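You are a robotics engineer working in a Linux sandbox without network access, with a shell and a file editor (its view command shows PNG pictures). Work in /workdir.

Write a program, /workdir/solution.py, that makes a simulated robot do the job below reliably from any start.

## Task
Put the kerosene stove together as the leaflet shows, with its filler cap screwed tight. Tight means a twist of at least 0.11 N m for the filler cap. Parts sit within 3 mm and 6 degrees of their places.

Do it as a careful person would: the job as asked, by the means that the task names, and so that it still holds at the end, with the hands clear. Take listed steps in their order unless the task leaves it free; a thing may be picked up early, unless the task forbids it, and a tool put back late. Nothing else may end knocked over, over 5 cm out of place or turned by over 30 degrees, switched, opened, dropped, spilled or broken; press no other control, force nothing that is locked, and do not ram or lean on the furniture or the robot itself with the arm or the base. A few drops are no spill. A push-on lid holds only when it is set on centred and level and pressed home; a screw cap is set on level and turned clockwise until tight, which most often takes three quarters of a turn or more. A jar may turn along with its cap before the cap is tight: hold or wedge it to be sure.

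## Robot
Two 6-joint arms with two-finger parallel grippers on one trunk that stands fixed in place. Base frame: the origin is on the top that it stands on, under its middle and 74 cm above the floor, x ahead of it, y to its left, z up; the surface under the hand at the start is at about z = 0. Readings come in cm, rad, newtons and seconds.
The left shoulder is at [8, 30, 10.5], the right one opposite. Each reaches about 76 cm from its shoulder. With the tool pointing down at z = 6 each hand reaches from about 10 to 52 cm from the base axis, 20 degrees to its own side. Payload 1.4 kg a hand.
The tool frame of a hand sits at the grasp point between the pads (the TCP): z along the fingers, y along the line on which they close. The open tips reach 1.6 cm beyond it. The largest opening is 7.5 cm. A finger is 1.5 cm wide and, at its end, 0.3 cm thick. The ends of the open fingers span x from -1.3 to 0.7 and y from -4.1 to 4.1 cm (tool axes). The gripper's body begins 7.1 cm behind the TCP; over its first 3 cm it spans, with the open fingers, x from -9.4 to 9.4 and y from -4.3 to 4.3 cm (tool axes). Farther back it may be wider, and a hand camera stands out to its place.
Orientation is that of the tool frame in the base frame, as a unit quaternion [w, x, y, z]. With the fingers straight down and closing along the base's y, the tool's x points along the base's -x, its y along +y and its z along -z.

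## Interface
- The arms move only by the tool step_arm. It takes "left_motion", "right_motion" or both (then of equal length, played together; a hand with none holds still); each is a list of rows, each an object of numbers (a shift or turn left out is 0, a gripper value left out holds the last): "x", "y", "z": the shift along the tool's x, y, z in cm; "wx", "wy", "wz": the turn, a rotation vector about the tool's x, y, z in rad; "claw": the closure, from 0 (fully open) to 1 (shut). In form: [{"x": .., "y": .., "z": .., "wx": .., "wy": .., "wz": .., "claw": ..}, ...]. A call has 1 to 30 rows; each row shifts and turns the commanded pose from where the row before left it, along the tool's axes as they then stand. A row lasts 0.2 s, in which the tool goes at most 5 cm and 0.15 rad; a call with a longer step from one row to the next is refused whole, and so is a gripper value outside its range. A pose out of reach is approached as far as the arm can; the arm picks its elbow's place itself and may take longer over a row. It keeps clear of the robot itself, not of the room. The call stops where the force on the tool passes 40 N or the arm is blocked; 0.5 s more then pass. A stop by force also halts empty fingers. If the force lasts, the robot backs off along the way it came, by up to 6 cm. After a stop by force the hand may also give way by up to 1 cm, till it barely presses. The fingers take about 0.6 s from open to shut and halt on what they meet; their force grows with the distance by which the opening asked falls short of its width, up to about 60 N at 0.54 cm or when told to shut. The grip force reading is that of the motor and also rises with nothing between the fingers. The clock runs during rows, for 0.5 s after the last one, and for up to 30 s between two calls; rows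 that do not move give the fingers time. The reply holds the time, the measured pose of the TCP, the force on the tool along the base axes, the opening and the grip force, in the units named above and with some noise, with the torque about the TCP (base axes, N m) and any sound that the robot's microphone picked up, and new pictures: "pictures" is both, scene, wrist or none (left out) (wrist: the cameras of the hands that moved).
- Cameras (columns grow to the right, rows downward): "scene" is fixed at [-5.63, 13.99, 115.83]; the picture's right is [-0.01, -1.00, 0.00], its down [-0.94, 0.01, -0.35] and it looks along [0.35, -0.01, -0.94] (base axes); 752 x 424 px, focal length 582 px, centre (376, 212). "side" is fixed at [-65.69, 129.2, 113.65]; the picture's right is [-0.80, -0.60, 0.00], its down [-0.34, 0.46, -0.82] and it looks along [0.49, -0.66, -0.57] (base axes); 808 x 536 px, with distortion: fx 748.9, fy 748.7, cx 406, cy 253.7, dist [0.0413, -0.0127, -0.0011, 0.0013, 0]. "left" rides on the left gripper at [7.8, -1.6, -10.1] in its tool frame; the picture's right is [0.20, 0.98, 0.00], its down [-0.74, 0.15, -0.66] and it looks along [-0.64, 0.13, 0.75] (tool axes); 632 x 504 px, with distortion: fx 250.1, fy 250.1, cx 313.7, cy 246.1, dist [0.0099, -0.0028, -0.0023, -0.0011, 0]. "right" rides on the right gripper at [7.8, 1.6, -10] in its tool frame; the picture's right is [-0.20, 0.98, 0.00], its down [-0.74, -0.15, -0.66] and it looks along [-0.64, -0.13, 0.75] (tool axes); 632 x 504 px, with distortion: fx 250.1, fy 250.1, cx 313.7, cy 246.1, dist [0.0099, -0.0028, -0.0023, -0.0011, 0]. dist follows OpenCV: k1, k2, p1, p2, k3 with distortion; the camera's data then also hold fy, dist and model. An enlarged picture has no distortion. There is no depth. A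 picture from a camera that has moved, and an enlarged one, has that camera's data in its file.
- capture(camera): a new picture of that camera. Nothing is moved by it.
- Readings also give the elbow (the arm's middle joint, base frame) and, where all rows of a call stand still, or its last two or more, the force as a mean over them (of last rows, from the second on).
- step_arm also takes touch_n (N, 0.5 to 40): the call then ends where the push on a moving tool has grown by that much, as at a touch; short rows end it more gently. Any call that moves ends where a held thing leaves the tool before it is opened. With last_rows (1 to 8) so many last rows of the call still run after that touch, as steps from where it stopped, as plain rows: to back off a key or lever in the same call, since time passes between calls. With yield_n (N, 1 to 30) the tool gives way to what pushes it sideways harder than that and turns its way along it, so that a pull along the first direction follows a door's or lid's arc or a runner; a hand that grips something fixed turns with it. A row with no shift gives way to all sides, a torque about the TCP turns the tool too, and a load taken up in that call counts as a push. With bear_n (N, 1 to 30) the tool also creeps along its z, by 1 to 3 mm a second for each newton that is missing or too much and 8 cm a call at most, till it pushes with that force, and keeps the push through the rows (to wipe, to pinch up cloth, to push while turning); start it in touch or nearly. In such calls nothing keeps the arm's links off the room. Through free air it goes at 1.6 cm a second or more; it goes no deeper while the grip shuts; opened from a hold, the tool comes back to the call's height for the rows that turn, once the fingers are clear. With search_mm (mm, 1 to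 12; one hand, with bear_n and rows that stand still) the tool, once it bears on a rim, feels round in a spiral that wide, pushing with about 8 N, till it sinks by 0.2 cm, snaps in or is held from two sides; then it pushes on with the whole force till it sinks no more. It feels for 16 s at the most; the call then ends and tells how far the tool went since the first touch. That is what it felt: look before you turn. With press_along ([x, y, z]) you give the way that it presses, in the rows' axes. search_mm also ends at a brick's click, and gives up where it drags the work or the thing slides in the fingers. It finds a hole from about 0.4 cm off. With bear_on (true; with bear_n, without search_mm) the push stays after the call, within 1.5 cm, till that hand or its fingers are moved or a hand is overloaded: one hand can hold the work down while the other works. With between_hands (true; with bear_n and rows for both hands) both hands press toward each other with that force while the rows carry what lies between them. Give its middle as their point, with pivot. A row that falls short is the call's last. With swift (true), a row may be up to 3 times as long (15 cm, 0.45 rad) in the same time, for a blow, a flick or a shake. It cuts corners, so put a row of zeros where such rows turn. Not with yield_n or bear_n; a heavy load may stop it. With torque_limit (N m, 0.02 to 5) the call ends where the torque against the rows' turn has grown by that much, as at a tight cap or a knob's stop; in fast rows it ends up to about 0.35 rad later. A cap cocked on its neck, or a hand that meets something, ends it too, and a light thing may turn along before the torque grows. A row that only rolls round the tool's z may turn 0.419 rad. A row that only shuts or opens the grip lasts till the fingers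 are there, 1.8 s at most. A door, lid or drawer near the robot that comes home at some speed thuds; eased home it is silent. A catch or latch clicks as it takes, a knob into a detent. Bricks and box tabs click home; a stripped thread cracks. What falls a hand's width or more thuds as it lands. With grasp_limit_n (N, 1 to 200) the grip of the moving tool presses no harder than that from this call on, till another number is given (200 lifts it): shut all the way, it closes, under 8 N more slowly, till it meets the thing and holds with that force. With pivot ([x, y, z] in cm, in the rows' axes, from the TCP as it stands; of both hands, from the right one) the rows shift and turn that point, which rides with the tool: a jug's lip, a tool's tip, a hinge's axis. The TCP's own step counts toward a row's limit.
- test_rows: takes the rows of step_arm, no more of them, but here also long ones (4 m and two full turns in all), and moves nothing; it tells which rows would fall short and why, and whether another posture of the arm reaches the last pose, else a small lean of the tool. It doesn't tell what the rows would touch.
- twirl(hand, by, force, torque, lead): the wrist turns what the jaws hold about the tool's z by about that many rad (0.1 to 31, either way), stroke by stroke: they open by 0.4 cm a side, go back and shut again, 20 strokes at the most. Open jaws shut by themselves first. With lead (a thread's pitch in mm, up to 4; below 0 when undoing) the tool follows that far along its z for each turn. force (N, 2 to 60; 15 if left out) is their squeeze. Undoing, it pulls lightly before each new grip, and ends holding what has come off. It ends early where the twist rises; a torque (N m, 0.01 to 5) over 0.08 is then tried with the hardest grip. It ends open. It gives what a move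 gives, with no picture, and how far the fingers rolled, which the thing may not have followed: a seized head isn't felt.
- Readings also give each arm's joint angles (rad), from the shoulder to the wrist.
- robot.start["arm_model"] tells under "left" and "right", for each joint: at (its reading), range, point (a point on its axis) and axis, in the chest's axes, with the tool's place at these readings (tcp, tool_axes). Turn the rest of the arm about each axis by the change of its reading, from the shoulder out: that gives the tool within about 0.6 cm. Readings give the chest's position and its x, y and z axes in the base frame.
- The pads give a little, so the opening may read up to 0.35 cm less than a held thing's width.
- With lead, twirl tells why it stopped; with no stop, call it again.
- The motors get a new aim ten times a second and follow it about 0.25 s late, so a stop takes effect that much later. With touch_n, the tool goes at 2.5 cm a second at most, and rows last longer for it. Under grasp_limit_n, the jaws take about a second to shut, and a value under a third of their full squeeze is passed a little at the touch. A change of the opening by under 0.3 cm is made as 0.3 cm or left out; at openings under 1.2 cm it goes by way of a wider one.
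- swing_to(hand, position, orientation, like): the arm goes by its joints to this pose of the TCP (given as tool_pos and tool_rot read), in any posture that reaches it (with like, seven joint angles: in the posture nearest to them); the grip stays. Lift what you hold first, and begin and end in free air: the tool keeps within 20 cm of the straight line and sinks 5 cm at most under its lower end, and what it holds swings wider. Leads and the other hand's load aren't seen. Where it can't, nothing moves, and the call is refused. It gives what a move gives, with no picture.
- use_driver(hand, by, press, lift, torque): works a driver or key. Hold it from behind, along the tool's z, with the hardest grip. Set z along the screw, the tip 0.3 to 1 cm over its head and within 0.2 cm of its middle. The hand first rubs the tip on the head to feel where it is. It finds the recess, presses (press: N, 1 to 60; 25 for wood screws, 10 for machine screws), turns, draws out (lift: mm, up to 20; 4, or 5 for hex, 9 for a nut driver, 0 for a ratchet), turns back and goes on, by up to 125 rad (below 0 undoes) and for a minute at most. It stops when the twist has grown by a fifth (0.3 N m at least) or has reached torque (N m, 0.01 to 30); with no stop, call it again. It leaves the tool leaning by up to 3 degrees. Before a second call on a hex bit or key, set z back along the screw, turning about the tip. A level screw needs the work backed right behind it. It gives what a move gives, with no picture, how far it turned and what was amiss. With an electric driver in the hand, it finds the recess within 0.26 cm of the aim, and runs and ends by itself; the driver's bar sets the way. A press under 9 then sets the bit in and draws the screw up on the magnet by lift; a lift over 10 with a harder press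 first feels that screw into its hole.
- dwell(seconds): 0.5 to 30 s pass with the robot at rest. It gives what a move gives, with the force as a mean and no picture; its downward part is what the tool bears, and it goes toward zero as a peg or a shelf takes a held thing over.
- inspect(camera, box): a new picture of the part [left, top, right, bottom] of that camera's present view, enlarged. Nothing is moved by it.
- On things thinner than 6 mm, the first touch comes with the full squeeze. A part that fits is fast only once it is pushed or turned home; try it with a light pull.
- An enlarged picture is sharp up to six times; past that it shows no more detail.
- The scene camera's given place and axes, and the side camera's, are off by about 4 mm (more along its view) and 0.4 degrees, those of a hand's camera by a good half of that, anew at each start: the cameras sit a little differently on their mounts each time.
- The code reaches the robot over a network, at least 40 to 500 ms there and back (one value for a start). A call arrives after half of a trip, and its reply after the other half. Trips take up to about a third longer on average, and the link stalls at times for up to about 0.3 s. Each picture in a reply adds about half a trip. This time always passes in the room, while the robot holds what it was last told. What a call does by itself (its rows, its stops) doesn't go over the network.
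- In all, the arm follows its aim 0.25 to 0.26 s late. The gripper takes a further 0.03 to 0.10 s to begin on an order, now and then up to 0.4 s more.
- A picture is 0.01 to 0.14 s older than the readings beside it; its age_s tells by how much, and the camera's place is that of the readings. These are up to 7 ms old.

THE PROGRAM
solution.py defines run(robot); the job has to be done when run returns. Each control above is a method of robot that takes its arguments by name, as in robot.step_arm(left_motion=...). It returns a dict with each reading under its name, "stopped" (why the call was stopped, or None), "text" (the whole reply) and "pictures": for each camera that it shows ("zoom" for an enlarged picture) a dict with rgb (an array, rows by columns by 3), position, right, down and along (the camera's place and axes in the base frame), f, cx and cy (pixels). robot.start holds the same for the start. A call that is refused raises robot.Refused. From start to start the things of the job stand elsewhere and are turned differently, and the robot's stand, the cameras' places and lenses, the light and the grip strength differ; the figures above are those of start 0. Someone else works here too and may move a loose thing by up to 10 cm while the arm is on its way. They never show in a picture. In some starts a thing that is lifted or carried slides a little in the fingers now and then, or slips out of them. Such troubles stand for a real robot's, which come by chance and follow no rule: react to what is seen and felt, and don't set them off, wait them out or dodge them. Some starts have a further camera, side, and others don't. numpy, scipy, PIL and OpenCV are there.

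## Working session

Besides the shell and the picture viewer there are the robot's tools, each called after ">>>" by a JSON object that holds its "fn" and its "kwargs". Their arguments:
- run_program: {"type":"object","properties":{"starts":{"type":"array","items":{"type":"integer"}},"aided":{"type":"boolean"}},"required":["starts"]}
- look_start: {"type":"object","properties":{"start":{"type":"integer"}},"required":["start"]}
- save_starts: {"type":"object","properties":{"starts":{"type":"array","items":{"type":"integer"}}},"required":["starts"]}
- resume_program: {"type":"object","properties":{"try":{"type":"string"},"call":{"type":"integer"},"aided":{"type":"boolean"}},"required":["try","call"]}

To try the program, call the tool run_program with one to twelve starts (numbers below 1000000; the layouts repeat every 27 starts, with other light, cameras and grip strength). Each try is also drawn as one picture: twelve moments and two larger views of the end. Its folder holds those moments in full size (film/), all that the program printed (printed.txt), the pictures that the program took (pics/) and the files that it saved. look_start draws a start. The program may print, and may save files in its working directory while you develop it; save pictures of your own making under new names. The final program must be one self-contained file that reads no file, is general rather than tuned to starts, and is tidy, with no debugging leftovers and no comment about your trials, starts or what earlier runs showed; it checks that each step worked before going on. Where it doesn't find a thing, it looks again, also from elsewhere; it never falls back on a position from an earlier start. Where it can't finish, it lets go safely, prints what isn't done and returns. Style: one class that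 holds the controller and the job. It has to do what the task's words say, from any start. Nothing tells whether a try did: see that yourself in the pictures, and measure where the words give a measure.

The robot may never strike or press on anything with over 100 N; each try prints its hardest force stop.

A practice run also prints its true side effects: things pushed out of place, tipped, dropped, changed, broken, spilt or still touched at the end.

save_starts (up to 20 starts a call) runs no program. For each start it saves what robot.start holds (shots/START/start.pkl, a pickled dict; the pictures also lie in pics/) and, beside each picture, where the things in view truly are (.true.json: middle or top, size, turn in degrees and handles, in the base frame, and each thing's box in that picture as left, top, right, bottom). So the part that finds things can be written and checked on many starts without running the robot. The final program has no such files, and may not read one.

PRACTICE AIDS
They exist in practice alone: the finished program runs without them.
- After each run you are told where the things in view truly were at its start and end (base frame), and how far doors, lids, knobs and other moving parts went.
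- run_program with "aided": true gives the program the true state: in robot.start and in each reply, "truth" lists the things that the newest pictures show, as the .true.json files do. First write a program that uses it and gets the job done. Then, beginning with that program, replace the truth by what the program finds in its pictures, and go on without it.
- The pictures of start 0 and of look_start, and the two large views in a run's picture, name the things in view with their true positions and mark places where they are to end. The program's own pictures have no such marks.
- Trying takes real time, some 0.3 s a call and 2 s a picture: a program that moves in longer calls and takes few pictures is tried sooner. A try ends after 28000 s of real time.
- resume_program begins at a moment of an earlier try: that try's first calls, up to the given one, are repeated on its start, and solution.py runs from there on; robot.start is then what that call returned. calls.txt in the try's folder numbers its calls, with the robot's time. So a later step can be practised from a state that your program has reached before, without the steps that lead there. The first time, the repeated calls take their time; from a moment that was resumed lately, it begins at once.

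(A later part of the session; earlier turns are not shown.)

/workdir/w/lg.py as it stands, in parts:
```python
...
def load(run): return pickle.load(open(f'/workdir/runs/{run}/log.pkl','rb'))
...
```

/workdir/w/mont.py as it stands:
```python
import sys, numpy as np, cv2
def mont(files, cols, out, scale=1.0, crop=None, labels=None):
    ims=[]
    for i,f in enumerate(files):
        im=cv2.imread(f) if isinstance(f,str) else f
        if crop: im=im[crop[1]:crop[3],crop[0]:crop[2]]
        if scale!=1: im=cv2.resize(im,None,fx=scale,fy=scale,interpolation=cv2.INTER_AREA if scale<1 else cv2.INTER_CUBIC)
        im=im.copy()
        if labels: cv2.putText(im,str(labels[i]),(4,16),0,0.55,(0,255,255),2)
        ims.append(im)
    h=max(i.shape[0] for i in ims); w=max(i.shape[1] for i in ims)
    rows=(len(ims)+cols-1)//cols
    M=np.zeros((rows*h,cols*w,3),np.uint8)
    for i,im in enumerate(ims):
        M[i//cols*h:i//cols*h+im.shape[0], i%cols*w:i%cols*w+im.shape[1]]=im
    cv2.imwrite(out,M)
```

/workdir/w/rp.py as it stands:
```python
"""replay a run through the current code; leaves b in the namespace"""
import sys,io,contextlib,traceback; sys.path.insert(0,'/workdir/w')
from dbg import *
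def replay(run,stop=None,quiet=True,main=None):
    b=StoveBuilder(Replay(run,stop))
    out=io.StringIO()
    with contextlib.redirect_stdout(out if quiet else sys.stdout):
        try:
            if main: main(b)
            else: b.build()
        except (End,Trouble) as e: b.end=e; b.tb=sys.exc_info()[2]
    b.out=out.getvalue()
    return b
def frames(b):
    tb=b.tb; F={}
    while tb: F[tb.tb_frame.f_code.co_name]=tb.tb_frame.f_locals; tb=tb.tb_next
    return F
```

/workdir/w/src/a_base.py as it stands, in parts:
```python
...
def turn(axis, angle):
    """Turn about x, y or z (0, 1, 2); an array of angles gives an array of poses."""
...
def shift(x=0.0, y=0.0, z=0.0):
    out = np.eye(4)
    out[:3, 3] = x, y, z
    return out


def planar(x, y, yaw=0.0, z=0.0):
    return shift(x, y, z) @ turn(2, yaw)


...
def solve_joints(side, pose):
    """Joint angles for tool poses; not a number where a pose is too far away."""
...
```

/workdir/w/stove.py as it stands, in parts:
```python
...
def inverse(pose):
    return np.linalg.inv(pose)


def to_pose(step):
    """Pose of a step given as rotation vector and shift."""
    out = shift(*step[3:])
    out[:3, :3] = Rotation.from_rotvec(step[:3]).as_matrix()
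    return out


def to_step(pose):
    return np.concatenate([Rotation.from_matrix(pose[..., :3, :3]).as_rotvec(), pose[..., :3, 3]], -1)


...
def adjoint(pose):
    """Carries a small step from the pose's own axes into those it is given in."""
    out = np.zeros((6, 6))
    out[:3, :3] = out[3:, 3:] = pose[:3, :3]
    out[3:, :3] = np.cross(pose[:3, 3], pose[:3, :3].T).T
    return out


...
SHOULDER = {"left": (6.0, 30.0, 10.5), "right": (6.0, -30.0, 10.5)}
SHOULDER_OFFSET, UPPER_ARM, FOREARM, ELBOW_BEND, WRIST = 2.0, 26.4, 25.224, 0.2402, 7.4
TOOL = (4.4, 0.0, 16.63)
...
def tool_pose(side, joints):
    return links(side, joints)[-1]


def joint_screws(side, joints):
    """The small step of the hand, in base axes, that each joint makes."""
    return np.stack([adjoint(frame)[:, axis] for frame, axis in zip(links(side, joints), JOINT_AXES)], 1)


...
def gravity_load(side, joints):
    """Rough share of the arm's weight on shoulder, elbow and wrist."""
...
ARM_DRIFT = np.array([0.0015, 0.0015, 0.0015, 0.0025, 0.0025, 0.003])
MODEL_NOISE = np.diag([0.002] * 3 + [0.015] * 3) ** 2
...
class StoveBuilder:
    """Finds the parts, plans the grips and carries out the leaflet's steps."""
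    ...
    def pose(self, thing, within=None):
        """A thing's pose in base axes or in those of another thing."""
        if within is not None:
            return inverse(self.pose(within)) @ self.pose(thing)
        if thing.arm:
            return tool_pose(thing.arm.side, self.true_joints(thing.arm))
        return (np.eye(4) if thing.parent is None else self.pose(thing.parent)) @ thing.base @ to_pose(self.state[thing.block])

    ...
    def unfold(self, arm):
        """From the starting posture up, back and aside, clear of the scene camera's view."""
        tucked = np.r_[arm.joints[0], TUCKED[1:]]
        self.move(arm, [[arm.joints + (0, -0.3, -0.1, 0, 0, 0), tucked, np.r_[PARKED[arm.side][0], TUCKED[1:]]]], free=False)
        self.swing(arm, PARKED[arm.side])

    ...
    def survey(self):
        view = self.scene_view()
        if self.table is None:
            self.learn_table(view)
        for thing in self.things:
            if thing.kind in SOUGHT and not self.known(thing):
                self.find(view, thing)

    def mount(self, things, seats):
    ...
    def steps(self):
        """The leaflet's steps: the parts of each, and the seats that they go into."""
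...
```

View /workdir/w/m0.png

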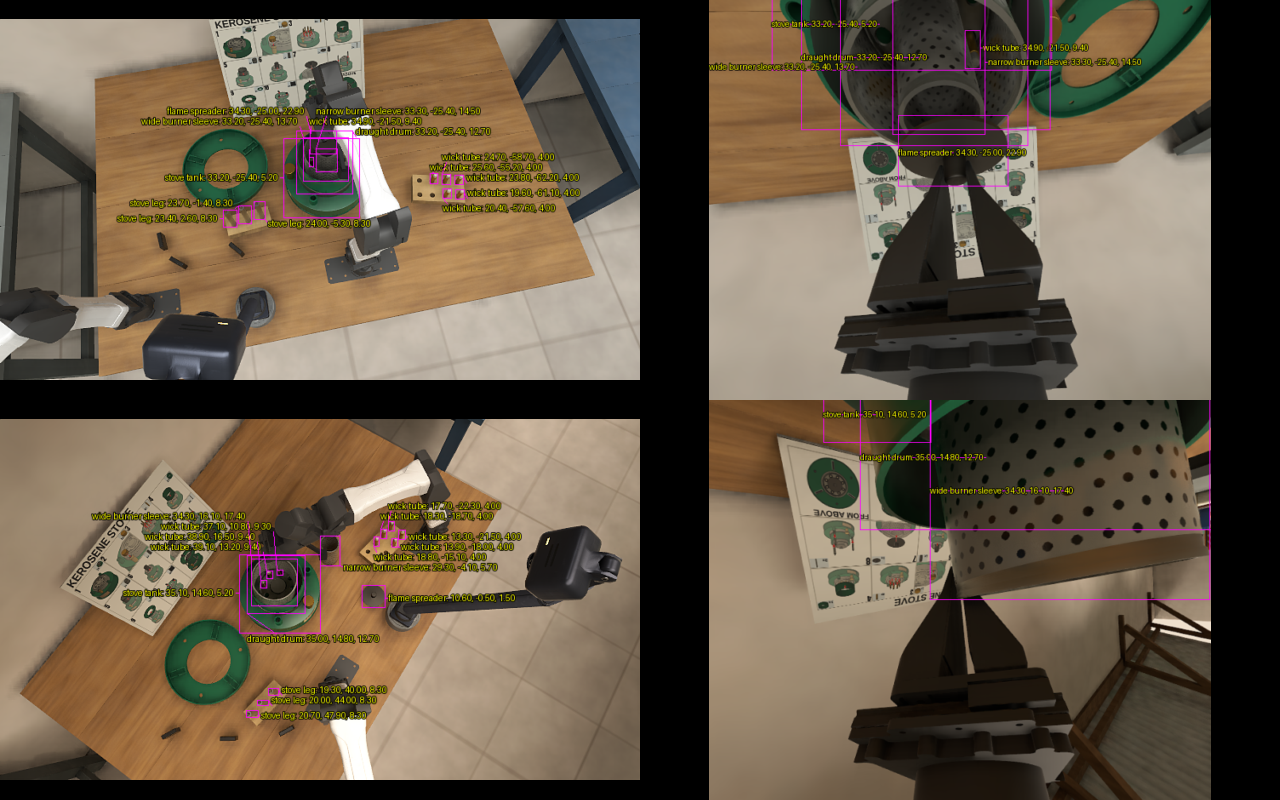

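```bash
cd /workdir/w; cat > t26.py <<'EOF'
from rp import *
import stove
from scipy.optimize import least_squares
def main(b):
    for a in b.arms: b.unfold(a)
    b.survey()
    for k,(things,seats) in enumerate(b.steps()):
        things=list(things); n=len(things)
        while things and (k!=1 or len(things)>5):
            b.mount(things,seats)
om=StoveBuilder.match
for run in sys.argv[1:]:
    obs=[]
    def match(s,view,thing,**k):
        f=om(s,view,thing,**k)
        if thing is s.tank and view.camera is not s.scene and f.share>.5 and f.shown>.2:
            a=view.camera.parent.arm; obs.append((s.robot.n,a.side,a.joints.copy(),a.play.copy(),f.pose,f.information,f.share,f.shown,f.surprise))
        return f
    StoveBuilder.match=match
    b=replay(run,main=main)
    a=[x for x in b.arms if x.side==obs[0][1]][0]
    print(run,'filter',b.state[a.errors]*100,b.state[a.camera.block]*10, b.pose(b.tank)[:3,3])
    T0=b.pose(b.tank)
    def res(x,raw=False):
        R=[]
        for n,s,q,pl,P,I,*_ in obs:
            e=np.c_[np.eye(6),np.eye(6)[:,1:4]*gravity_load(s,q),np.diag(pl)[:,[0,4,5]]]@x[:12]
            cam=tool_pose(s,q+e)@a.camera.base@to_pose(x[12:18])
            d=to_step(inverse(inverse(cam)@T0@to_pose(x[18:24]))@P)
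            J=adjoint(inverse(T0))@joint_screws(s,q)
            C=np.linalg.inv(I+1e-3*np.eye(6))+MODEL_NOISE+J@np.diag(ARM_DRIFT**2)@J.T
            r=np.linalg.solve(np.linalg.cholesky(C),d); R.append(np.r_[d*10,r@r] if raw else r)
        if raw: return R
        pr=np.r_[[.06]*6,.02,.02,.02,[.003]*3,[.003]*3,.15,.15,.3,.002,.002,.03,.5,.5,.02]
        return np.r_[np.hstack(R),(x-np.r_[np.zeros(12),b.state[a.camera.block],np.zeros(6)])/pr]
    x=least_squares(res,np.zeros(24),loss='soft_l1').x
    print('batch',x[:12]*100,x[12:18]*10,(T0@to_pose(x[18:]))[:3,3])
    for o,r in zip(obs,res(x,True)): print(o[0],o[2],np.round(o[6:],2),r)
EOF
python3 t26.py 011_start3 011_start11 011_start5 | cut -c1-200 | awk 'NR<17 || /filter|batch/'
```

```text
011_start3 filter [-1.421 -3.868  0.563 -5.137  0.416  0.083  0.624  1.339  4.143  0.317  0.161  0.087] [-0.019  0.    -0.03   1.043  0.638  3.728] [41.36  19.449 -0.038]
batch [-0.778 -0.724 -0.651 -4.95   1.014  0.795  0.157  0.751  0.154  0.258  0.154  0.083] [-0.008  0.006 -0.023  0.638  1.564  2.673] [41.881 19.385 -0.04 ]
16 [-0.321 -0.473  1.967  0.93  -0.038 -0.042] [0.74 0.96 6.52] [ 0.01   0.022  0.006 -1.351  0.281 -0.202  1.559]
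18 [0.145 0.166 1.569 1.328 0.703 1.382] [ 0.74  0.97 60.08] [ 0.025  0.013 -0.028  0.185  0.189 -0.446  1.945]
20 [-0.923 -0.024  1.752  1.34  -0.881 -1.398] [ 0.67  0.98 48.72] [ 0.013 -0.004  0.006  0.134  0.082  0.444  0.575]
28 [-0.581 -0.017  1.799  1.408  0.005  1.878] [ 0.79  0.48 22.42] [-0.013  0.021 -0.002 -0.94  -0.363 -0.299  0.911]
30 [-0.576 -0.017  1.848  1.367 -0.017  1.888] [0.72 0.21 7.77] [-0.009  0.    -0.003  0.066  0.207 -0.064  0.339]
48 [-0.251  0.271  1.381  1.042  0.049  0.108] [ 0.83  0.44 20.46] [ 0.075 -0.057  0.014  0.414  0.845  0.095  6.24 ]
50 [-0.26   0.269  1.459  0.981  0.059  0.091] [ 0.55  0.4  16.21] [ 0.029 -0.043 -0.009  0.641  0.557  0.492  1.877]
53 [-0.264  0.29   1.442  1.004  0.059  0.096] [0.59 0.4  9.22] [ 0.001 -0.023  0.007  0.139  0.182 -0.066  0.627]
59 [-0.265  0.305  1.421  1.023  0.042  0.075] [0.58 0.41 8.88] [-0.03  -0.015  0.     0.558 -0.581 -0.192  1.03 ]
76 [-0.311  0.237  1.408  1.059  0.152  0.284] [0.83 0.53 5.94] [ 0.027 -0.023 -0.001  0.845  0.685  0.573  1.172]
78 [-0.323  0.239  1.487  1.     0.141  0.279] [ 0.65  0.45 13.67] [-0.034  0.    -0.011  0.925 -0.639 -0.664  2.92 ]
95 [-0.236  0.237  1.398  1.087 -0.188 -0.346] [0.81 0.4  3.55] [-0.024  0.02   0.009 -0.76  -0.706 -0.096  0.946]
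97 [-0.229  0.243  1.482  1.018 -0.168 -0.353] [0.62 0.36 8.49] [-0.023  0.016  0.009 -0.103 -0.027  0.765  4.165]
011_start11 filter [-0.566 -2.014  0.688  3.45  -3.621 -7.293  0.501  1.433  3.696  0.311  0.132  0.101] [ 0.018  0.004 -0.031 -1.447 -0.427  2.292] [33.747 14.821 -0.036]
batch [ 2.027 -1.267  2.761  2.162 -4.128 -6.582 -0.019  0.264  0.197  0.276  0.064  0.03 ] [ 0.042 -0.029 -0.051 -2.134 -0.079  1.811] [34.501 15.436 -0.039]
011_start5 filter [ 0.102 -0.721 -0.081  2.345  0.974 -0.454 -0.026  1.034  2.119  0.306  0.145  0.107] [-0.053  0.047  0.03   0.602  0.328  5.541] [ 32.329 -25.608   0.014]
batch [-0.015 -0.608  1.271  1.962  0.95  -0.528  0.141  0.13   0.294  0.264  0.044  0.068] [-0.049  0.05   0.032  0.774  1.259  5.316] [ 32.435 -25.586   0.013]
```

```bash
cd /workdir/w; python3 - <<'EOF'
import json
for s in (3,5,11):
    j=json.load(open(f'/workdir/shots/{s}/pics/000_scene.true.json'))
    L=j if isinstance(j,list) else j.get('things',j)
    for t in L:
        if 'tank' in str(t): print(s,t)
EOF
python3 t26.py 011_start11 011_start5 | cut -c1-200
```

```text
3 {'name': 'stove tank', 'centre': [40.9, 19.7, 5.2], 'size': [24.0, 24.0, 10.4], 'yaw': -82.0, 'tilt': 0, 'foot_top_z': [0.0, 10.4], 'box': [280, 135, 372, 231]}
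5 {'name': 'stove tank', 'centre': [33.2, -25.5, 5.2], 'size': [24.0, 24.0, 10.4], 'yaw': 178.0, 'tilt': 0, 'foot_top_z': [0.0, 10.4], 'box': [334, 134, 428, 233]}
11 {'name': 'stove tank', 'centre': [35.1, 14.6, 5.2], 'size': [24.0, 24.0, 10.4], 'yaw': -86.0, 'tilt': 0, 'foot_top_z': [0.0, 10.4], 'box': [281, 156, 376, 250]}
011_start11 filter [-0.566 -2.014  0.688  3.45  -3.621 -7.293  0.501  1.433  3.696  0.311  0.132  0.101] [ 0.018  0.004 -0.031 -1.447 -0.427  2.292] [33.747 14.821 -0.036]
batch [ 2.027 -1.267  2.761  2.162 -4.128 -6.582 -0.019  0.264  0.197  0.276  0.064  0.03 ] [ 0.042 -0.029 -0.051 -2.134 -0.079  1.811] [34.501 15.436 -0.039]
16 [-0.483 -0.552  2.157  0.817  0.035  0.035] [0.69 0.97 6.16] [ 0.001  0.016  0.051 -0.04   0.316  0.002  2.991]
18 [-0.787  0.012  1.59   1.349 -0.449 -1.215] [0.79 0.93 7.29] [-0.007 -0.056 -0.047  2.005  1.464  0.455  9.996]
20 [-0.199  0.04   1.559  1.381  0.513  1.401] [0.79 0.96 6.79] [-0.008  0.138 -0.064 -3.564 -1.381 -2.564 28.821]
27 [-0.902 -0.147  1.894  1.347  0.047  1.719] [0.75 0.5  5.33] [-0.007 -0.003 -0.045  0.633  0.028  0.31   1.696]
29 [-0.904 -0.148  1.943  1.299  0.038  1.719] [0.66 0.23 2.08] [-0.02  -0.015 -0.029  0.566 -0.027  0.491  2.12 ]
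45 [-0.48   0.04   1.609  0.932  0.03   0.052] [ 0.85  0.47 14.21] [ 0.02   0.007  0.009 -0.439  0.647 -0.039  0.628]
47 [-0.464  0.061  1.688  0.874  0.04   0.045] [0.6  0.41 3.02] [-0.003 -0.011 -0.016  0.429 -0.542  0.176  0.861]
60 [-0.499  0.051  1.599  0.974  0.272  0.496] [0.85 0.5  2.  ] [ 0.053 -0.039 -0.04   1.699  1.702  0.404  4.687]
62 [-0.506  0.056  1.688  0.906  0.257  0.499] [0.65 0.46 8.19] [-0.004 -0.012 -0.008  0.487 -0.041  0.104  0.317]
77 [-0.45   0.024  1.616  0.998 -0.202 -0.394] [ 0.84  0.41 11.14] [ 0.015  0.021  0.012 -1.069  0.612  0.177  1.574]
79 [-0.438  0.026  1.719  0.925 -0.176 -0.401] [0.61 0.37 5.52] [-0.011  0.037  0.011 -1.167 -0.742 -0.471  1.964]
83 [-0.438  0.044  1.71   0.942 -0.19  -0.426] [0.62 0.37 1.48] [-0.     0.039 -0.004 -1.018 -0.475 -0.323  1.57 ]
121 [1.407 0.412 0.97  1.251 0.791 0.939] [0.61 0.21 5.97] [    0.676    -3.944     2.972    68.324    20.13     12.287 14699.068]
123 [ 0.579  0.159  1.176  1.178 -0.707 -0.752] [0.52 0.21 2.72] [   3.12    -0.178    2.61    -0.035   41.119    1.586 8901.048]
011_start5 filter [ 0.102 -0.721 -0.081  2.345  0.974 -0.454 -0.026  1.034  2.119  0.306  0.145  0.107] [-0.053  0.047  0.03   0.602  0.328  5.541] [ 32.329 -25.608   0.014]
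batch [-0.015 -0.608  1.271  1.962  0.95  -0.528  0.141  0.13   0.294  0.264  0.044  0.068] [-0.049  0.05   0.032  0.774  1.259  5.316] [ 32.435 -25.586   0.013]
16 [ 0.112 -0.487  1.998  1.117 -0.075 -0.127] [0.81 0.97 1.25] [-0.017  0.011  0.01  -0.011 -0.492 -0.081  0.657]
18 [ 0.663 -0.4    2.032  1.197  0.618  1.091] [0.78 0.96 6.34] [-0.005 -0.003 -0.036  0.093  0.744 -0.092  1.699]
20 [-0.382 -0.265  1.927  1.333 -0.696 -1.374] [0.73 0.95 6.3 ] [ 0.011 -0.013 -0.008  0.73   0.51  -0.449  1.103]
28 [ 0.34   0.101  1.669  1.349 -0.028  1.689] [0.78 0.45 3.75] [-0.008 -0.012 -0.006  0.4   -0.409 -0.092  0.413]
30 [ 0.351  0.099  1.705  1.311 -0.005  1.705] [0.76 0.46 3.03] [-0.011  0.008 -0.004 -0.299 -0.476  0.159  0.44 ]
45 [ 0.183 -0.003  1.634  1.136 -0.03  -0.035] [0.84 0.61 0.53] [-0.009  0.023  0.003 -0.608 -0.351 -0.322  1.299]
47 [ 0.185  0.003  1.721  1.061 -0.037 -0.026] [0.66 0.42 5.17] [-0.001 -0.001  0.005  0.028 -0.136  0.23   0.27 ]
63 [ 0.105 -0.009  1.637  1.166  0.124  0.391] [0.88 0.54 0.4 ] [ 0.042  0.012  0.    -0.186  1.212 -0.215  1.837]
65 [ 0.099 -0.009  1.738  1.08   0.105  0.394] [0.66 0.43 2.65] [ 0.022 -0.006 -0.003 -0.088  0.777 -0.1    0.838]
80 [ 0.255 -0.051  1.71   1.136 -0.175 -0.461] [0.83 0.52 2.98] [-0.024 -0.012  0.007  0.537 -0.843 -0.17   1.077]
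82 [ 0.26  -0.031  1.751  1.112 -0.169 -0.459] [0.64 0.41 7.26] [-0.02  -0.012  0.016 -0.199 -0.512  0.361  1.851]
96 [ 0.45  -0.187  1.669  1.306 -0.037 -0.026] [0.76 0.36 1.02] [ 0.02  -0.014  0.    -0.008  0.458 -0.012  0.484]
98 [ 0.438 -0.216  1.822  1.182 -0.052 -0.066] [0.67 0.33 1.11] [ 0.011  0.014  0.006 -0.234  0.01   0.359  0.501]
```

```bash
cd /workdir/w; cat > t27.py <<'EOF'
from rp import *
def main(b):
    for a in b.arms: b.unfold(a)
    b.survey()
    for k,(things,seats) in enumerate(b.steps()):
        things=list(things); n=len(things)
        while things and (k!=1 or len(things)>5):
            b.mount(things,seats)
om=StoveBuilder.match
TR={'011_start3':(40.87,19.7,-82),'011_start5':(33.2,-25.45,178),'011_start11':(35.1,14.6,-86)}
D={}
for run in TR:
    obs=[]
    def match(s,view,thing,**k):
        f=om(s,view,thing,**k)
        if thing is s.tank and view.camera is not s.scene and f.share>.5 and f.shown>.22:
            a=view.camera.parent.arm; obs.append((s.robot.n,a.side,a.joints.copy(),a.play.copy(),f.pose,f.information,f.share,f.shown,f.surprise))
        return f
    StoveBuilder.match=match
    b=replay(run,main=main)
    a=[x for x in b.arms if x.side==obs[0][1]][0]
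    T=b.pose(b.tank); yaw=np.arctan2(T[1,0],T[0,0]); x,y,w=TR[run]; w=np.radians(w); w+=np.round((yaw-w)/(np.pi/2))*np.pi/2
    Tt=planar(x,y,w); print(run,np.degrees([yaw,w]))
    M=b.pose(a.camera,a.hand); D[run]=(obs,Tt,a.camera.base,b.state[a.camera.block])
    for n,s,q,pl,P,I,*_ in obs:
        H=Tt@inverse(P)@inverse(M); R=tool_pose(s,q)
        print(n,q,np.degrees(to_step(H@inverse(R))[:3]).round(1),(H[:3,3]-R[:3,3]).round(2),(solve_joints(s,H)-q)*100)
pickle.dump(D,open('obs3.pkl','wb'))
EOF
python3 t27.py
```

```text
011_start3 [-82.103 -82.   ]
16 [-0.321 -0.473  1.967  0.93  -0.038 -0.042] [-1.1 -2.8 -0.9] [-0.43 -0.41  0.76] [-2.068 -4.87   1.976 -2.331 -0.226 -0.511]
18 [0.145 0.166 1.569 1.328 0.703 1.382] [ 0.1 -3.2 -0.5] [-0.13  0.07  0.34] [ 0.661 -4.666  4.506 -4.128  0.892  1.958]
20 [-0.923 -0.024  1.752  1.34  -0.881 -1.398] [-2.3 -1.  -0.4] [-0.76 -0.79  0.03] [-3.527 -2.091  1.634 -0.48   0.697 -4.421]
28 [-0.581 -0.017  1.799  1.408  0.005  1.878] [-2.  -2.5 -0.7] [-0.31 -0.79  0.19] [-2.819 -4.607  3.758 -4.799  0.533 -1.525]
48 [-0.251  0.271  1.381  1.042  0.049  0.108] [-0.6 -2.3 -1. ] [-0.21 -0.53  0.47] [-1.417 -4.071  4.406 -4.446  0.074  0.331]
50 [-0.26   0.269  1.459  0.981  0.059  0.091] [-0.6 -2.6 -0.7] [-0.21 -0.27  0.43] [-0.841 -4.772  5.491 -5.317 -0.04   0.365]
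53 [-0.264  0.29   1.442  1.004  0.059  0.096] [-0.7 -2.7 -0.7] [-0.2  -0.31  0.47] [-0.863 -5.047  5.753 -5.632  0.097  0.286]
59 [-0.265  0.305  1.421  1.023  0.042  0.075] [-0.9 -2.9 -0.8] [-0.18 -0.3   0.48] [-0.725 -5.314  6.144 -6.054  0.395  0.509]
76 [-0.311  0.237  1.408  1.059  0.152  0.284] [-0.9 -2.6 -0.9] [-0.33 -0.47  0.44] [-1.347 -5.01   5.696 -5.447  0.139  0.195]
78 [-0.323  0.239  1.487  1.     0.141  0.279] [-1.1 -2.9 -0.7] [-0.23 -0.27  0.55] [-0.719 -5.444  5.846 -5.797  0.398  0.377]
95 [-0.236  0.237  1.398  1.087 -0.188 -0.346] [-1.  -2.8 -1.1] [-0.2  -0.58  0.49] [-1.27  -5.13   5.634 -5.719  0.794  0.38 ]
97 [-0.229  0.243  1.482  1.018 -0.168 -0.353] [-0.8 -2.8 -1. ] [-0.25 -0.47  0.39] [-1.159 -5.374  6.283 -6.115  0.517  0.488]
011_start5 [177.964 178.   ]
16 [ 0.112 -0.487  1.998  1.117 -0.075 -0.127] [-1.1  1.3 -0.2] [-0.02 -0.14 -0.45] [0.808 1.622 0.242 0.522 1.951 0.297]
18 [ 0.663 -0.4    2.032  1.197  0.618  1.091] [-1.8  0.7  0.2] [ 0.14 -0.41 -0.33] [-0.845  1.375  0.481 -0.133  1.251 -2.016]
20 [-0.382 -0.265  1.927  1.333 -0.696 -1.374] [-0.1  1.2  0.4] [-0.03  0.39 -0.3 ] [ 2.323  0.674  0.321 -0.406  1.156  2.003]
28 [ 0.34   0.101  1.669  1.349 -0.028  1.689] [-1.3  1.   0.5] [-0.07 -0.26 -0.3 ] [ 0.074  1.774 -1.152  1.806  1.503 -0.883]
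30 [ 0.351  0.099  1.705  1.311 -0.005  1.705] [-1.3  1.1  0.2] [-0.04 -0.42 -0.32] [-0.457  1.784 -1.044  1.876  1.461 -0.866]
45 [ 0.183 -0.003  1.634  1.136 -0.03  -0.035] [-1.2  1.4 -0. ] [-0.07 -0.23 -0.28] [ 0.173  1.953 -1.325  2.104  1.527 -0.355]
47 [ 0.185  0.003  1.721  1.061 -0.037 -0.026] [-1.1  1.2 -0. ] [-0.05 -0.24 -0.32] [ 0.118  1.833 -0.994  1.651  1.488 -0.361]
63 [ 0.105 -0.009  1.637  1.166  0.124  0.391] [-0.7  1.4  0. ] [-0.09 -0.1  -0.27] [ 0.221  1.858 -1.181  1.881  0.937 -0.145]
65 [ 0.099 -0.009  1.738  1.08   0.105  0.394] [-0.8  1.3  0.3] [-0.13  0.03 -0.27] [ 0.836  1.669 -0.952  1.682  1.248 -0.154]
80 [ 0.255 -0.051  1.71   1.136 -0.175 -0.461] [-1.4  1.1 -0. ] [ 0.01 -0.3  -0.31] [ 0.075  1.831 -0.956  1.575  1.771 -0.472]
82 [ 0.26  -0.031  1.751  1.112 -0.169 -0.459] [-1.3  1.1 -0. ] [-0.06 -0.27 -0.34] [ 0.158  1.605 -0.569  1.371  1.69  -0.27 ]
96 [ 0.45  -0.187  1.669  1.306 -0.037 -0.026] [-1.3  0.8  0. ] [ 0.05 -0.33 -0.34] [-0.279  1.352 -0.057  1.02   1.274 -0.79 ]
98 [ 0.438 -0.216  1.822  1.182 -0.052 -0.066] [-1.4  1.   0.2] [ 0.02 -0.26 -0.38] [ 0.021  1.772 -0.269  1.116  1.254 -0.799]
011_start11 [-86.408 -86.   ]
16 [-0.483 -0.552  2.157  0.817  0.035  0.035] [0.6 2.9 4.6] [ 0.18  0.5  -1.02] [ 0.888  3.549  0.09   1.323 -3.455 -6.304]
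18 [-0.787  0.012  1.59   1.349 -0.449 -1.215] [ 2.  -0.5  4.4] [ 0.72  0.76 -0.37] [ 1.491  3.228 -1.698  3.182 -4.021 -6.251]
20 [-0.199  0.04   1.559  1.381  0.513  1.401] [2.2 4.1 4.1] [-0.38  0.44 -0.45] [-0.486  3.072 -2.472  3.338 -3.4   -8.224]
27 [-0.902 -0.147  1.894  1.347  0.047  1.719] [3.8 0.1 4.3] [ 0.47  1.34 -0.3 ] [ 2.017  2.987 -0.972  3.124 -4.065 -5.44 ]
29 [-0.904 -0.148  1.943  1.299  0.038  1.719] [3.8 0.  4.3] [ 0.47  1.39 -0.33] [ 2.002  2.957 -0.786  2.989 -4.236 -5.458]
45 [-0.48   0.04   1.609  0.932  0.03   0.052] [1.2 2.7 4.5] [-0.01  0.37 -0.76] [ 0.043  3.629 -2.543  4.039 -3.697 -6.888]
47 [-0.464  0.061  1.688  0.874  0.04   0.045] [1.5 2.5 4.7] [ 0.    0.49 -0.74] [ 0.138  3.535 -2.42   3.896 -4.133 -6.841]
60 [-0.499  0.051  1.599  0.974  0.272  0.496] [2.3 3.6 4.7] [-0.12  0.67 -0.88] [ 0.28   3.592 -2.459  4.57  -4.203 -6.965]
62 [-0.506  0.056  1.688  0.906  0.257  0.499] [2.2 3.2 4.8] [-0.02  0.79 -0.8 ] [ 0.743  3.321 -2.199  4.019 -4.038 -6.726]
77 [-0.45   0.024  1.616  0.998 -0.202 -0.394] [0.9 1.7 4.4] [ 0.11  0.27 -0.66] [-0.112  3.633 -2.36   3.656 -3.643 -6.978]
79 [-0.438  0.026  1.719  0.925 -0.176 -0.401] [1.  1.6 4.4] [ 0.14  0.33 -0.57] [ 0.022  3.515 -2.426  3.495 -3.703 -6.861]
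83 [-0.438  0.044  1.71   0.942 -0.19  -0.426] [1.  1.6 4.4] [ 0.11  0.34 -0.56] [ 0.089  3.515 -2.454  3.619 -3.535 -6.964]
```

```bash
cd /workdir/w; cat > t28.py <<'EOF'
from dbg import *
from scipy.optimize import least_squares
D=pickle.load(open('obs3.pkl','rb'))
def fk(s,q,base,tool,ln):
    b=shift(*SHOULDER[s])@to_pose(base)@turn(2,q[0])
    u=b@shift(SHOULDER_OFFSET)@turn(1,q[1]); f=u@shift(z=UPPER_ARM+ln[0])@turn(1,q[2]-ELBOW_BEND)
    p=f@shift(z=FOREARM+ln[1])@turn(1,q[3]+ELBOW_BEND); y=p@shift(z=WRIST+ln[2])@turn(0,q[4])
    return y@turn(2,q[5])@shift(*TOOL)@to_pose(tool)
for name,pb,pt,pl_ in (('none',[1e-5]*6,[1e-5]*6,[1e-5]*3),('base xyz',[1e-5]*3+[1]*3,[1e-5]*6,[1e-5]*3),('base6',[.03]*3+[1]*3,[1e-5]*6,[1e-5]*3),('tool6',[1e-5]*6,[.06]*3+[1]*3,[1e-5]*3),('toolrot',[1e-5]*6,[.06]*3+[1e-5]*3,[1e-5]*3),('links',[1e-5]*6,[1e-5]*6,[1]*3)):
  print('==',name)
  for run,(obs,T0,M,c0) in D.items():
    def res(x,raw=False):
        R=[]
        for n,s,q,pl,P,I,*_ in obs:
            e=np.c_[np.eye(6),np.eye(6)[:,1:4]*gravity_load(s,q),np.diag(pl)[:,[0,4,5]]]@x[:12]
            cam=fk(s,q+e,x[24:30],x[30:36],x[36:39])@M@to_pose(x[12:18])
            d=to_step(inverse(inverse(cam)@T0@to_pose(x[18:24]))@P)
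            J=adjoint(inverse(T0))@joint_screws(s,q)
            C=np.linalg.inv(I+1e-3*np.eye(6))+MODEL_NOISE+J@np.diag(ARM_DRIFT**2)@J.T*.5
            r=np.linalg.solve(np.linalg.cholesky(C),d); R.append(np.r_[d*10,r@r] if raw else r)
        if raw: return R
        return np.r_[np.hstack(R),(x-np.r_[np.zeros(12),c0,np.zeros(21)])/pr]
    pr=np.r_[[.06]*6,.02,.02,.03,[.003]*3,[.003]*3,.06,.06,.06,.001,.001,.006,.05,.05,.02,pb,pt,pl_]
    o=least_squares(res,np.zeros(39),x_scale=pr); x=o.x
    print(run,'chi2 %.0f'%(2*o.cost),'q',(x[:12]*100).round(1),'extra',(x[24:]*np.r_[[100]*3,[1]*3,[100]*3,[1]*6])[pr[24:]>1e-4].round(2))
EOF
python3 t28.py
```

```text
== none
011_start3 chi2 191 q [-0.9 -4.7  2.  -5.4  1.   1.3  0.9  1.1  0.1  0.2  0.2  0.1] extra []
011_start5 chi2 101 q [ 0.2  0.9  0.1  1.6  1.2 -0.5 -0.5  0.2  0.5  0.3 -0.1  0. ] extra []
011_start11 chi2 183 q [ 0.9  3.8 -2.6  3.8 -3.6 -7.6 -1.1  1.  -1.2  0.3 -0.2  0.1] extra []
== base xyz
011_start3 chi2 43 q [-0.3 -0.7 -0.6 -5.4  1.   0.9  0.1  0.9  0.5  0.3  0.2  0.1] extra [-1.16  0.13  0.17]
011_start5 chi2 32 q [ 0.  -1.1  2.2  1.4  1.2 -0.6  0.2 -0.2  1.3  0.3  0.   0.1] extra [0.66 0.19 0.04]
011_start11 chi2 60 q [ 0.2 -0.4  0.6  3.9 -3.6 -7.3 -0.   0.7  0.2  0.2  0.   0. ] extra [ 1.05 -0.35 -0.09]
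== base6
011_start3 chi2 37 q [-0.2 -0.6 -0.7 -5.7  1.3  0.7  0.2  1.2  0.9  0.3  0.1  0.1] extra [ 0.49 -0.38 -0.06 -1.15  0.2   0.24]
011_start5 chi2 21 q [ 0.  -0.6  2.   1.4  0.8 -0.5  0.2  0.1  0.8  0.3  0.1  0.1] extra [-0.41 -1.01  0.    0.73  0.12  0.  ]
011_start11 chi2 27 q [ 0.2  0.6 -1.4  3.9 -2.6 -7.6  0.2  2.1  0.5  0.3  0.1 -0. ] extra [ 0.45 -1.94  0.06  1.16 -0.19 -0.13]
== tool6
011_start3 chi2 104 q [-0.8 -5.6  5.8 -8.7  0.9  0.6  1.1  1.   2.1  0.2  0.2  0.1] extra [ 0.02 -0.3   0.62 -0.25 -0.03 -1.04]
011_start5 chi2 94 q [ 0.1  1.1 -0.6  2.2  1.2 -0.3 -0.5  0.2  0.2  0.3 -0.1  0. ] extra [ 0.17  0.04 -0.35 -0.03  0.03  0.24]
011_start11 chi2 157 q [ 0.9  4.1 -5.5  5.8 -3.5 -3.8 -1.1  1.4 -0.5  0.4 -0.1  0. ] extra [-0.22  0.14 -3.47  0.25 -0.22  0.59]
== toolrot
011_start3 chi2 190 q [-0.9 -4.8  2.  -5.5  1.   0.7  0.9  1.1  0.   0.2  0.2  0.1] extra [0.11 0.28 0.68]
011_start5 chi2 100 q [ 0.2  0.9  0.1  1.6  1.2  0.1 -0.5  0.2  0.6  0.3 -0.1  0. ] extra [ 0.24 -0.   -0.66]
011_start11 chi2 180 q [ 0.9  3.9 -2.7  3.9 -3.6 -8.1 -1.1  0.9 -1.1  0.3 -0.2  0.1] extra [-0.41 -0.2   0.61]
== links
011_start3 chi2 169 q [-0.9 -1.2 -0.8 -4.2  1.1  1.2  0.4  0.4  0.1  0.2  0.2  0.1] extra [-0.06 -0.73  0.13]
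011_start5 chi2 88 q [ 0.2 -1.1  2.9  1.1  1.2 -0.6 -0.1 -0.3  1.5  0.3 -0.   0. ] extra [-0.02  0.5  -0.13]
011_start11 chi2 147 q [ 0.9  0.4  2.4  3.  -3.7 -7.6 -0.3 -0.4  0.1  0.4 -0.2  0.1] extra [ 0.06  0.72 -0.09]
```

```bash
cd /workdir/w; cat >> t28.py <<'EOF'
    if name.startswith('base'):
        for q in ([0,.43,1.31,1.42,0,0],[0,0,1.8,1.34,0,0]):
            q=np.array(q); s=obs[0][1]; e=np.c_[np.eye(6),np.eye(6)[:,1:4]*gravity_load(s,q)]@x[:9]
            print('     tcp err',(fk(s,q+e,x[24:30],x[30:36],x[36:39])-tool_pose(s,q))[:3,3], gravity_load(s,q))
EOF
python3 t28.py | sed -n 5,24p
```

```text
== base xyz
011_start3 chi2 43 q [-0.3 -0.7 -0.6 -5.4  1.   0.9  0.1  0.9  0.5  0.3  0.2  0.1] extra [-1.16  0.13  0.17]
     tcp err [ 0.018 -0.083 -0.058] [ 2.667  1.288 -0.053]
     tcp err [ 0.003 -0.057 -0.039] [ 1.467  1.299 -0.046]
011_start5 chi2 32 q [ 0.  -1.1  2.2  1.4  1.2 -0.6  0.2 -0.2  1.3  0.3  0.   0.1] extra [0.66 0.19 0.04]
     tcp err [-0.099 -0.033 -0.08 ] [ 2.667  1.288 -0.053]
     tcp err [-0.143 -0.034 -0.126] [ 1.467  1.299 -0.046]
011_start11 chi2 60 q [ 0.2 -0.4  0.6  3.9 -3.6 -7.3 -0.   0.7  0.2  0.2  0.   0. ] extra [ 1.05 -0.35 -0.09]
     tcp err [-0.214  0.008 -0.011] [ 2.667  1.288 -0.053]
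     tcp err [-0.247 -0.015 -0.101] [ 1.467  1.299 -0.046]
== base6
011_start3 chi2 37 q [-0.2 -0.6 -0.7 -5.7  1.3  0.7  0.2  1.2  0.9  0.3  0.1  0.1] extra [ 0.49 -0.38 -0.06 -1.15  0.2   0.24]
     tcp err [ 0.052 -0.089 -0.   ] [ 2.667  1.288 -0.053]
     tcp err [ 0.03  -0.063  0.016] [ 1.467  1.299 -0.046]
011_start5 chi2 21 q [ 0.  -0.6  2.   1.4  0.8 -0.5  0.2  0.1  0.8  0.3  0.1  0.1] extra [-0.41 -1.01  0.    0.73  0.12  0.  ]
     tcp err [-0.08  -0.02  -0.033] [ 2.667  1.288 -0.053]
     tcp err [-0.131 -0.018 -0.094] [ 1.467  1.299 -0.046]
011_start11 chi2 27 q [ 0.2  0.6 -1.4  3.9 -2.6 -7.6  0.2  2.1  0.5  0.3  0.1 -0. ] extra [ 0.45 -1.94  0.06  1.16 -0.19 -0.13]
     tcp err [-0.067 -0.013  0.149] [ 2.667  1.288 -0.053]
     tcp err [-0.111 -0.047  0.056] [ 1.467  1.299 -0.046]
```

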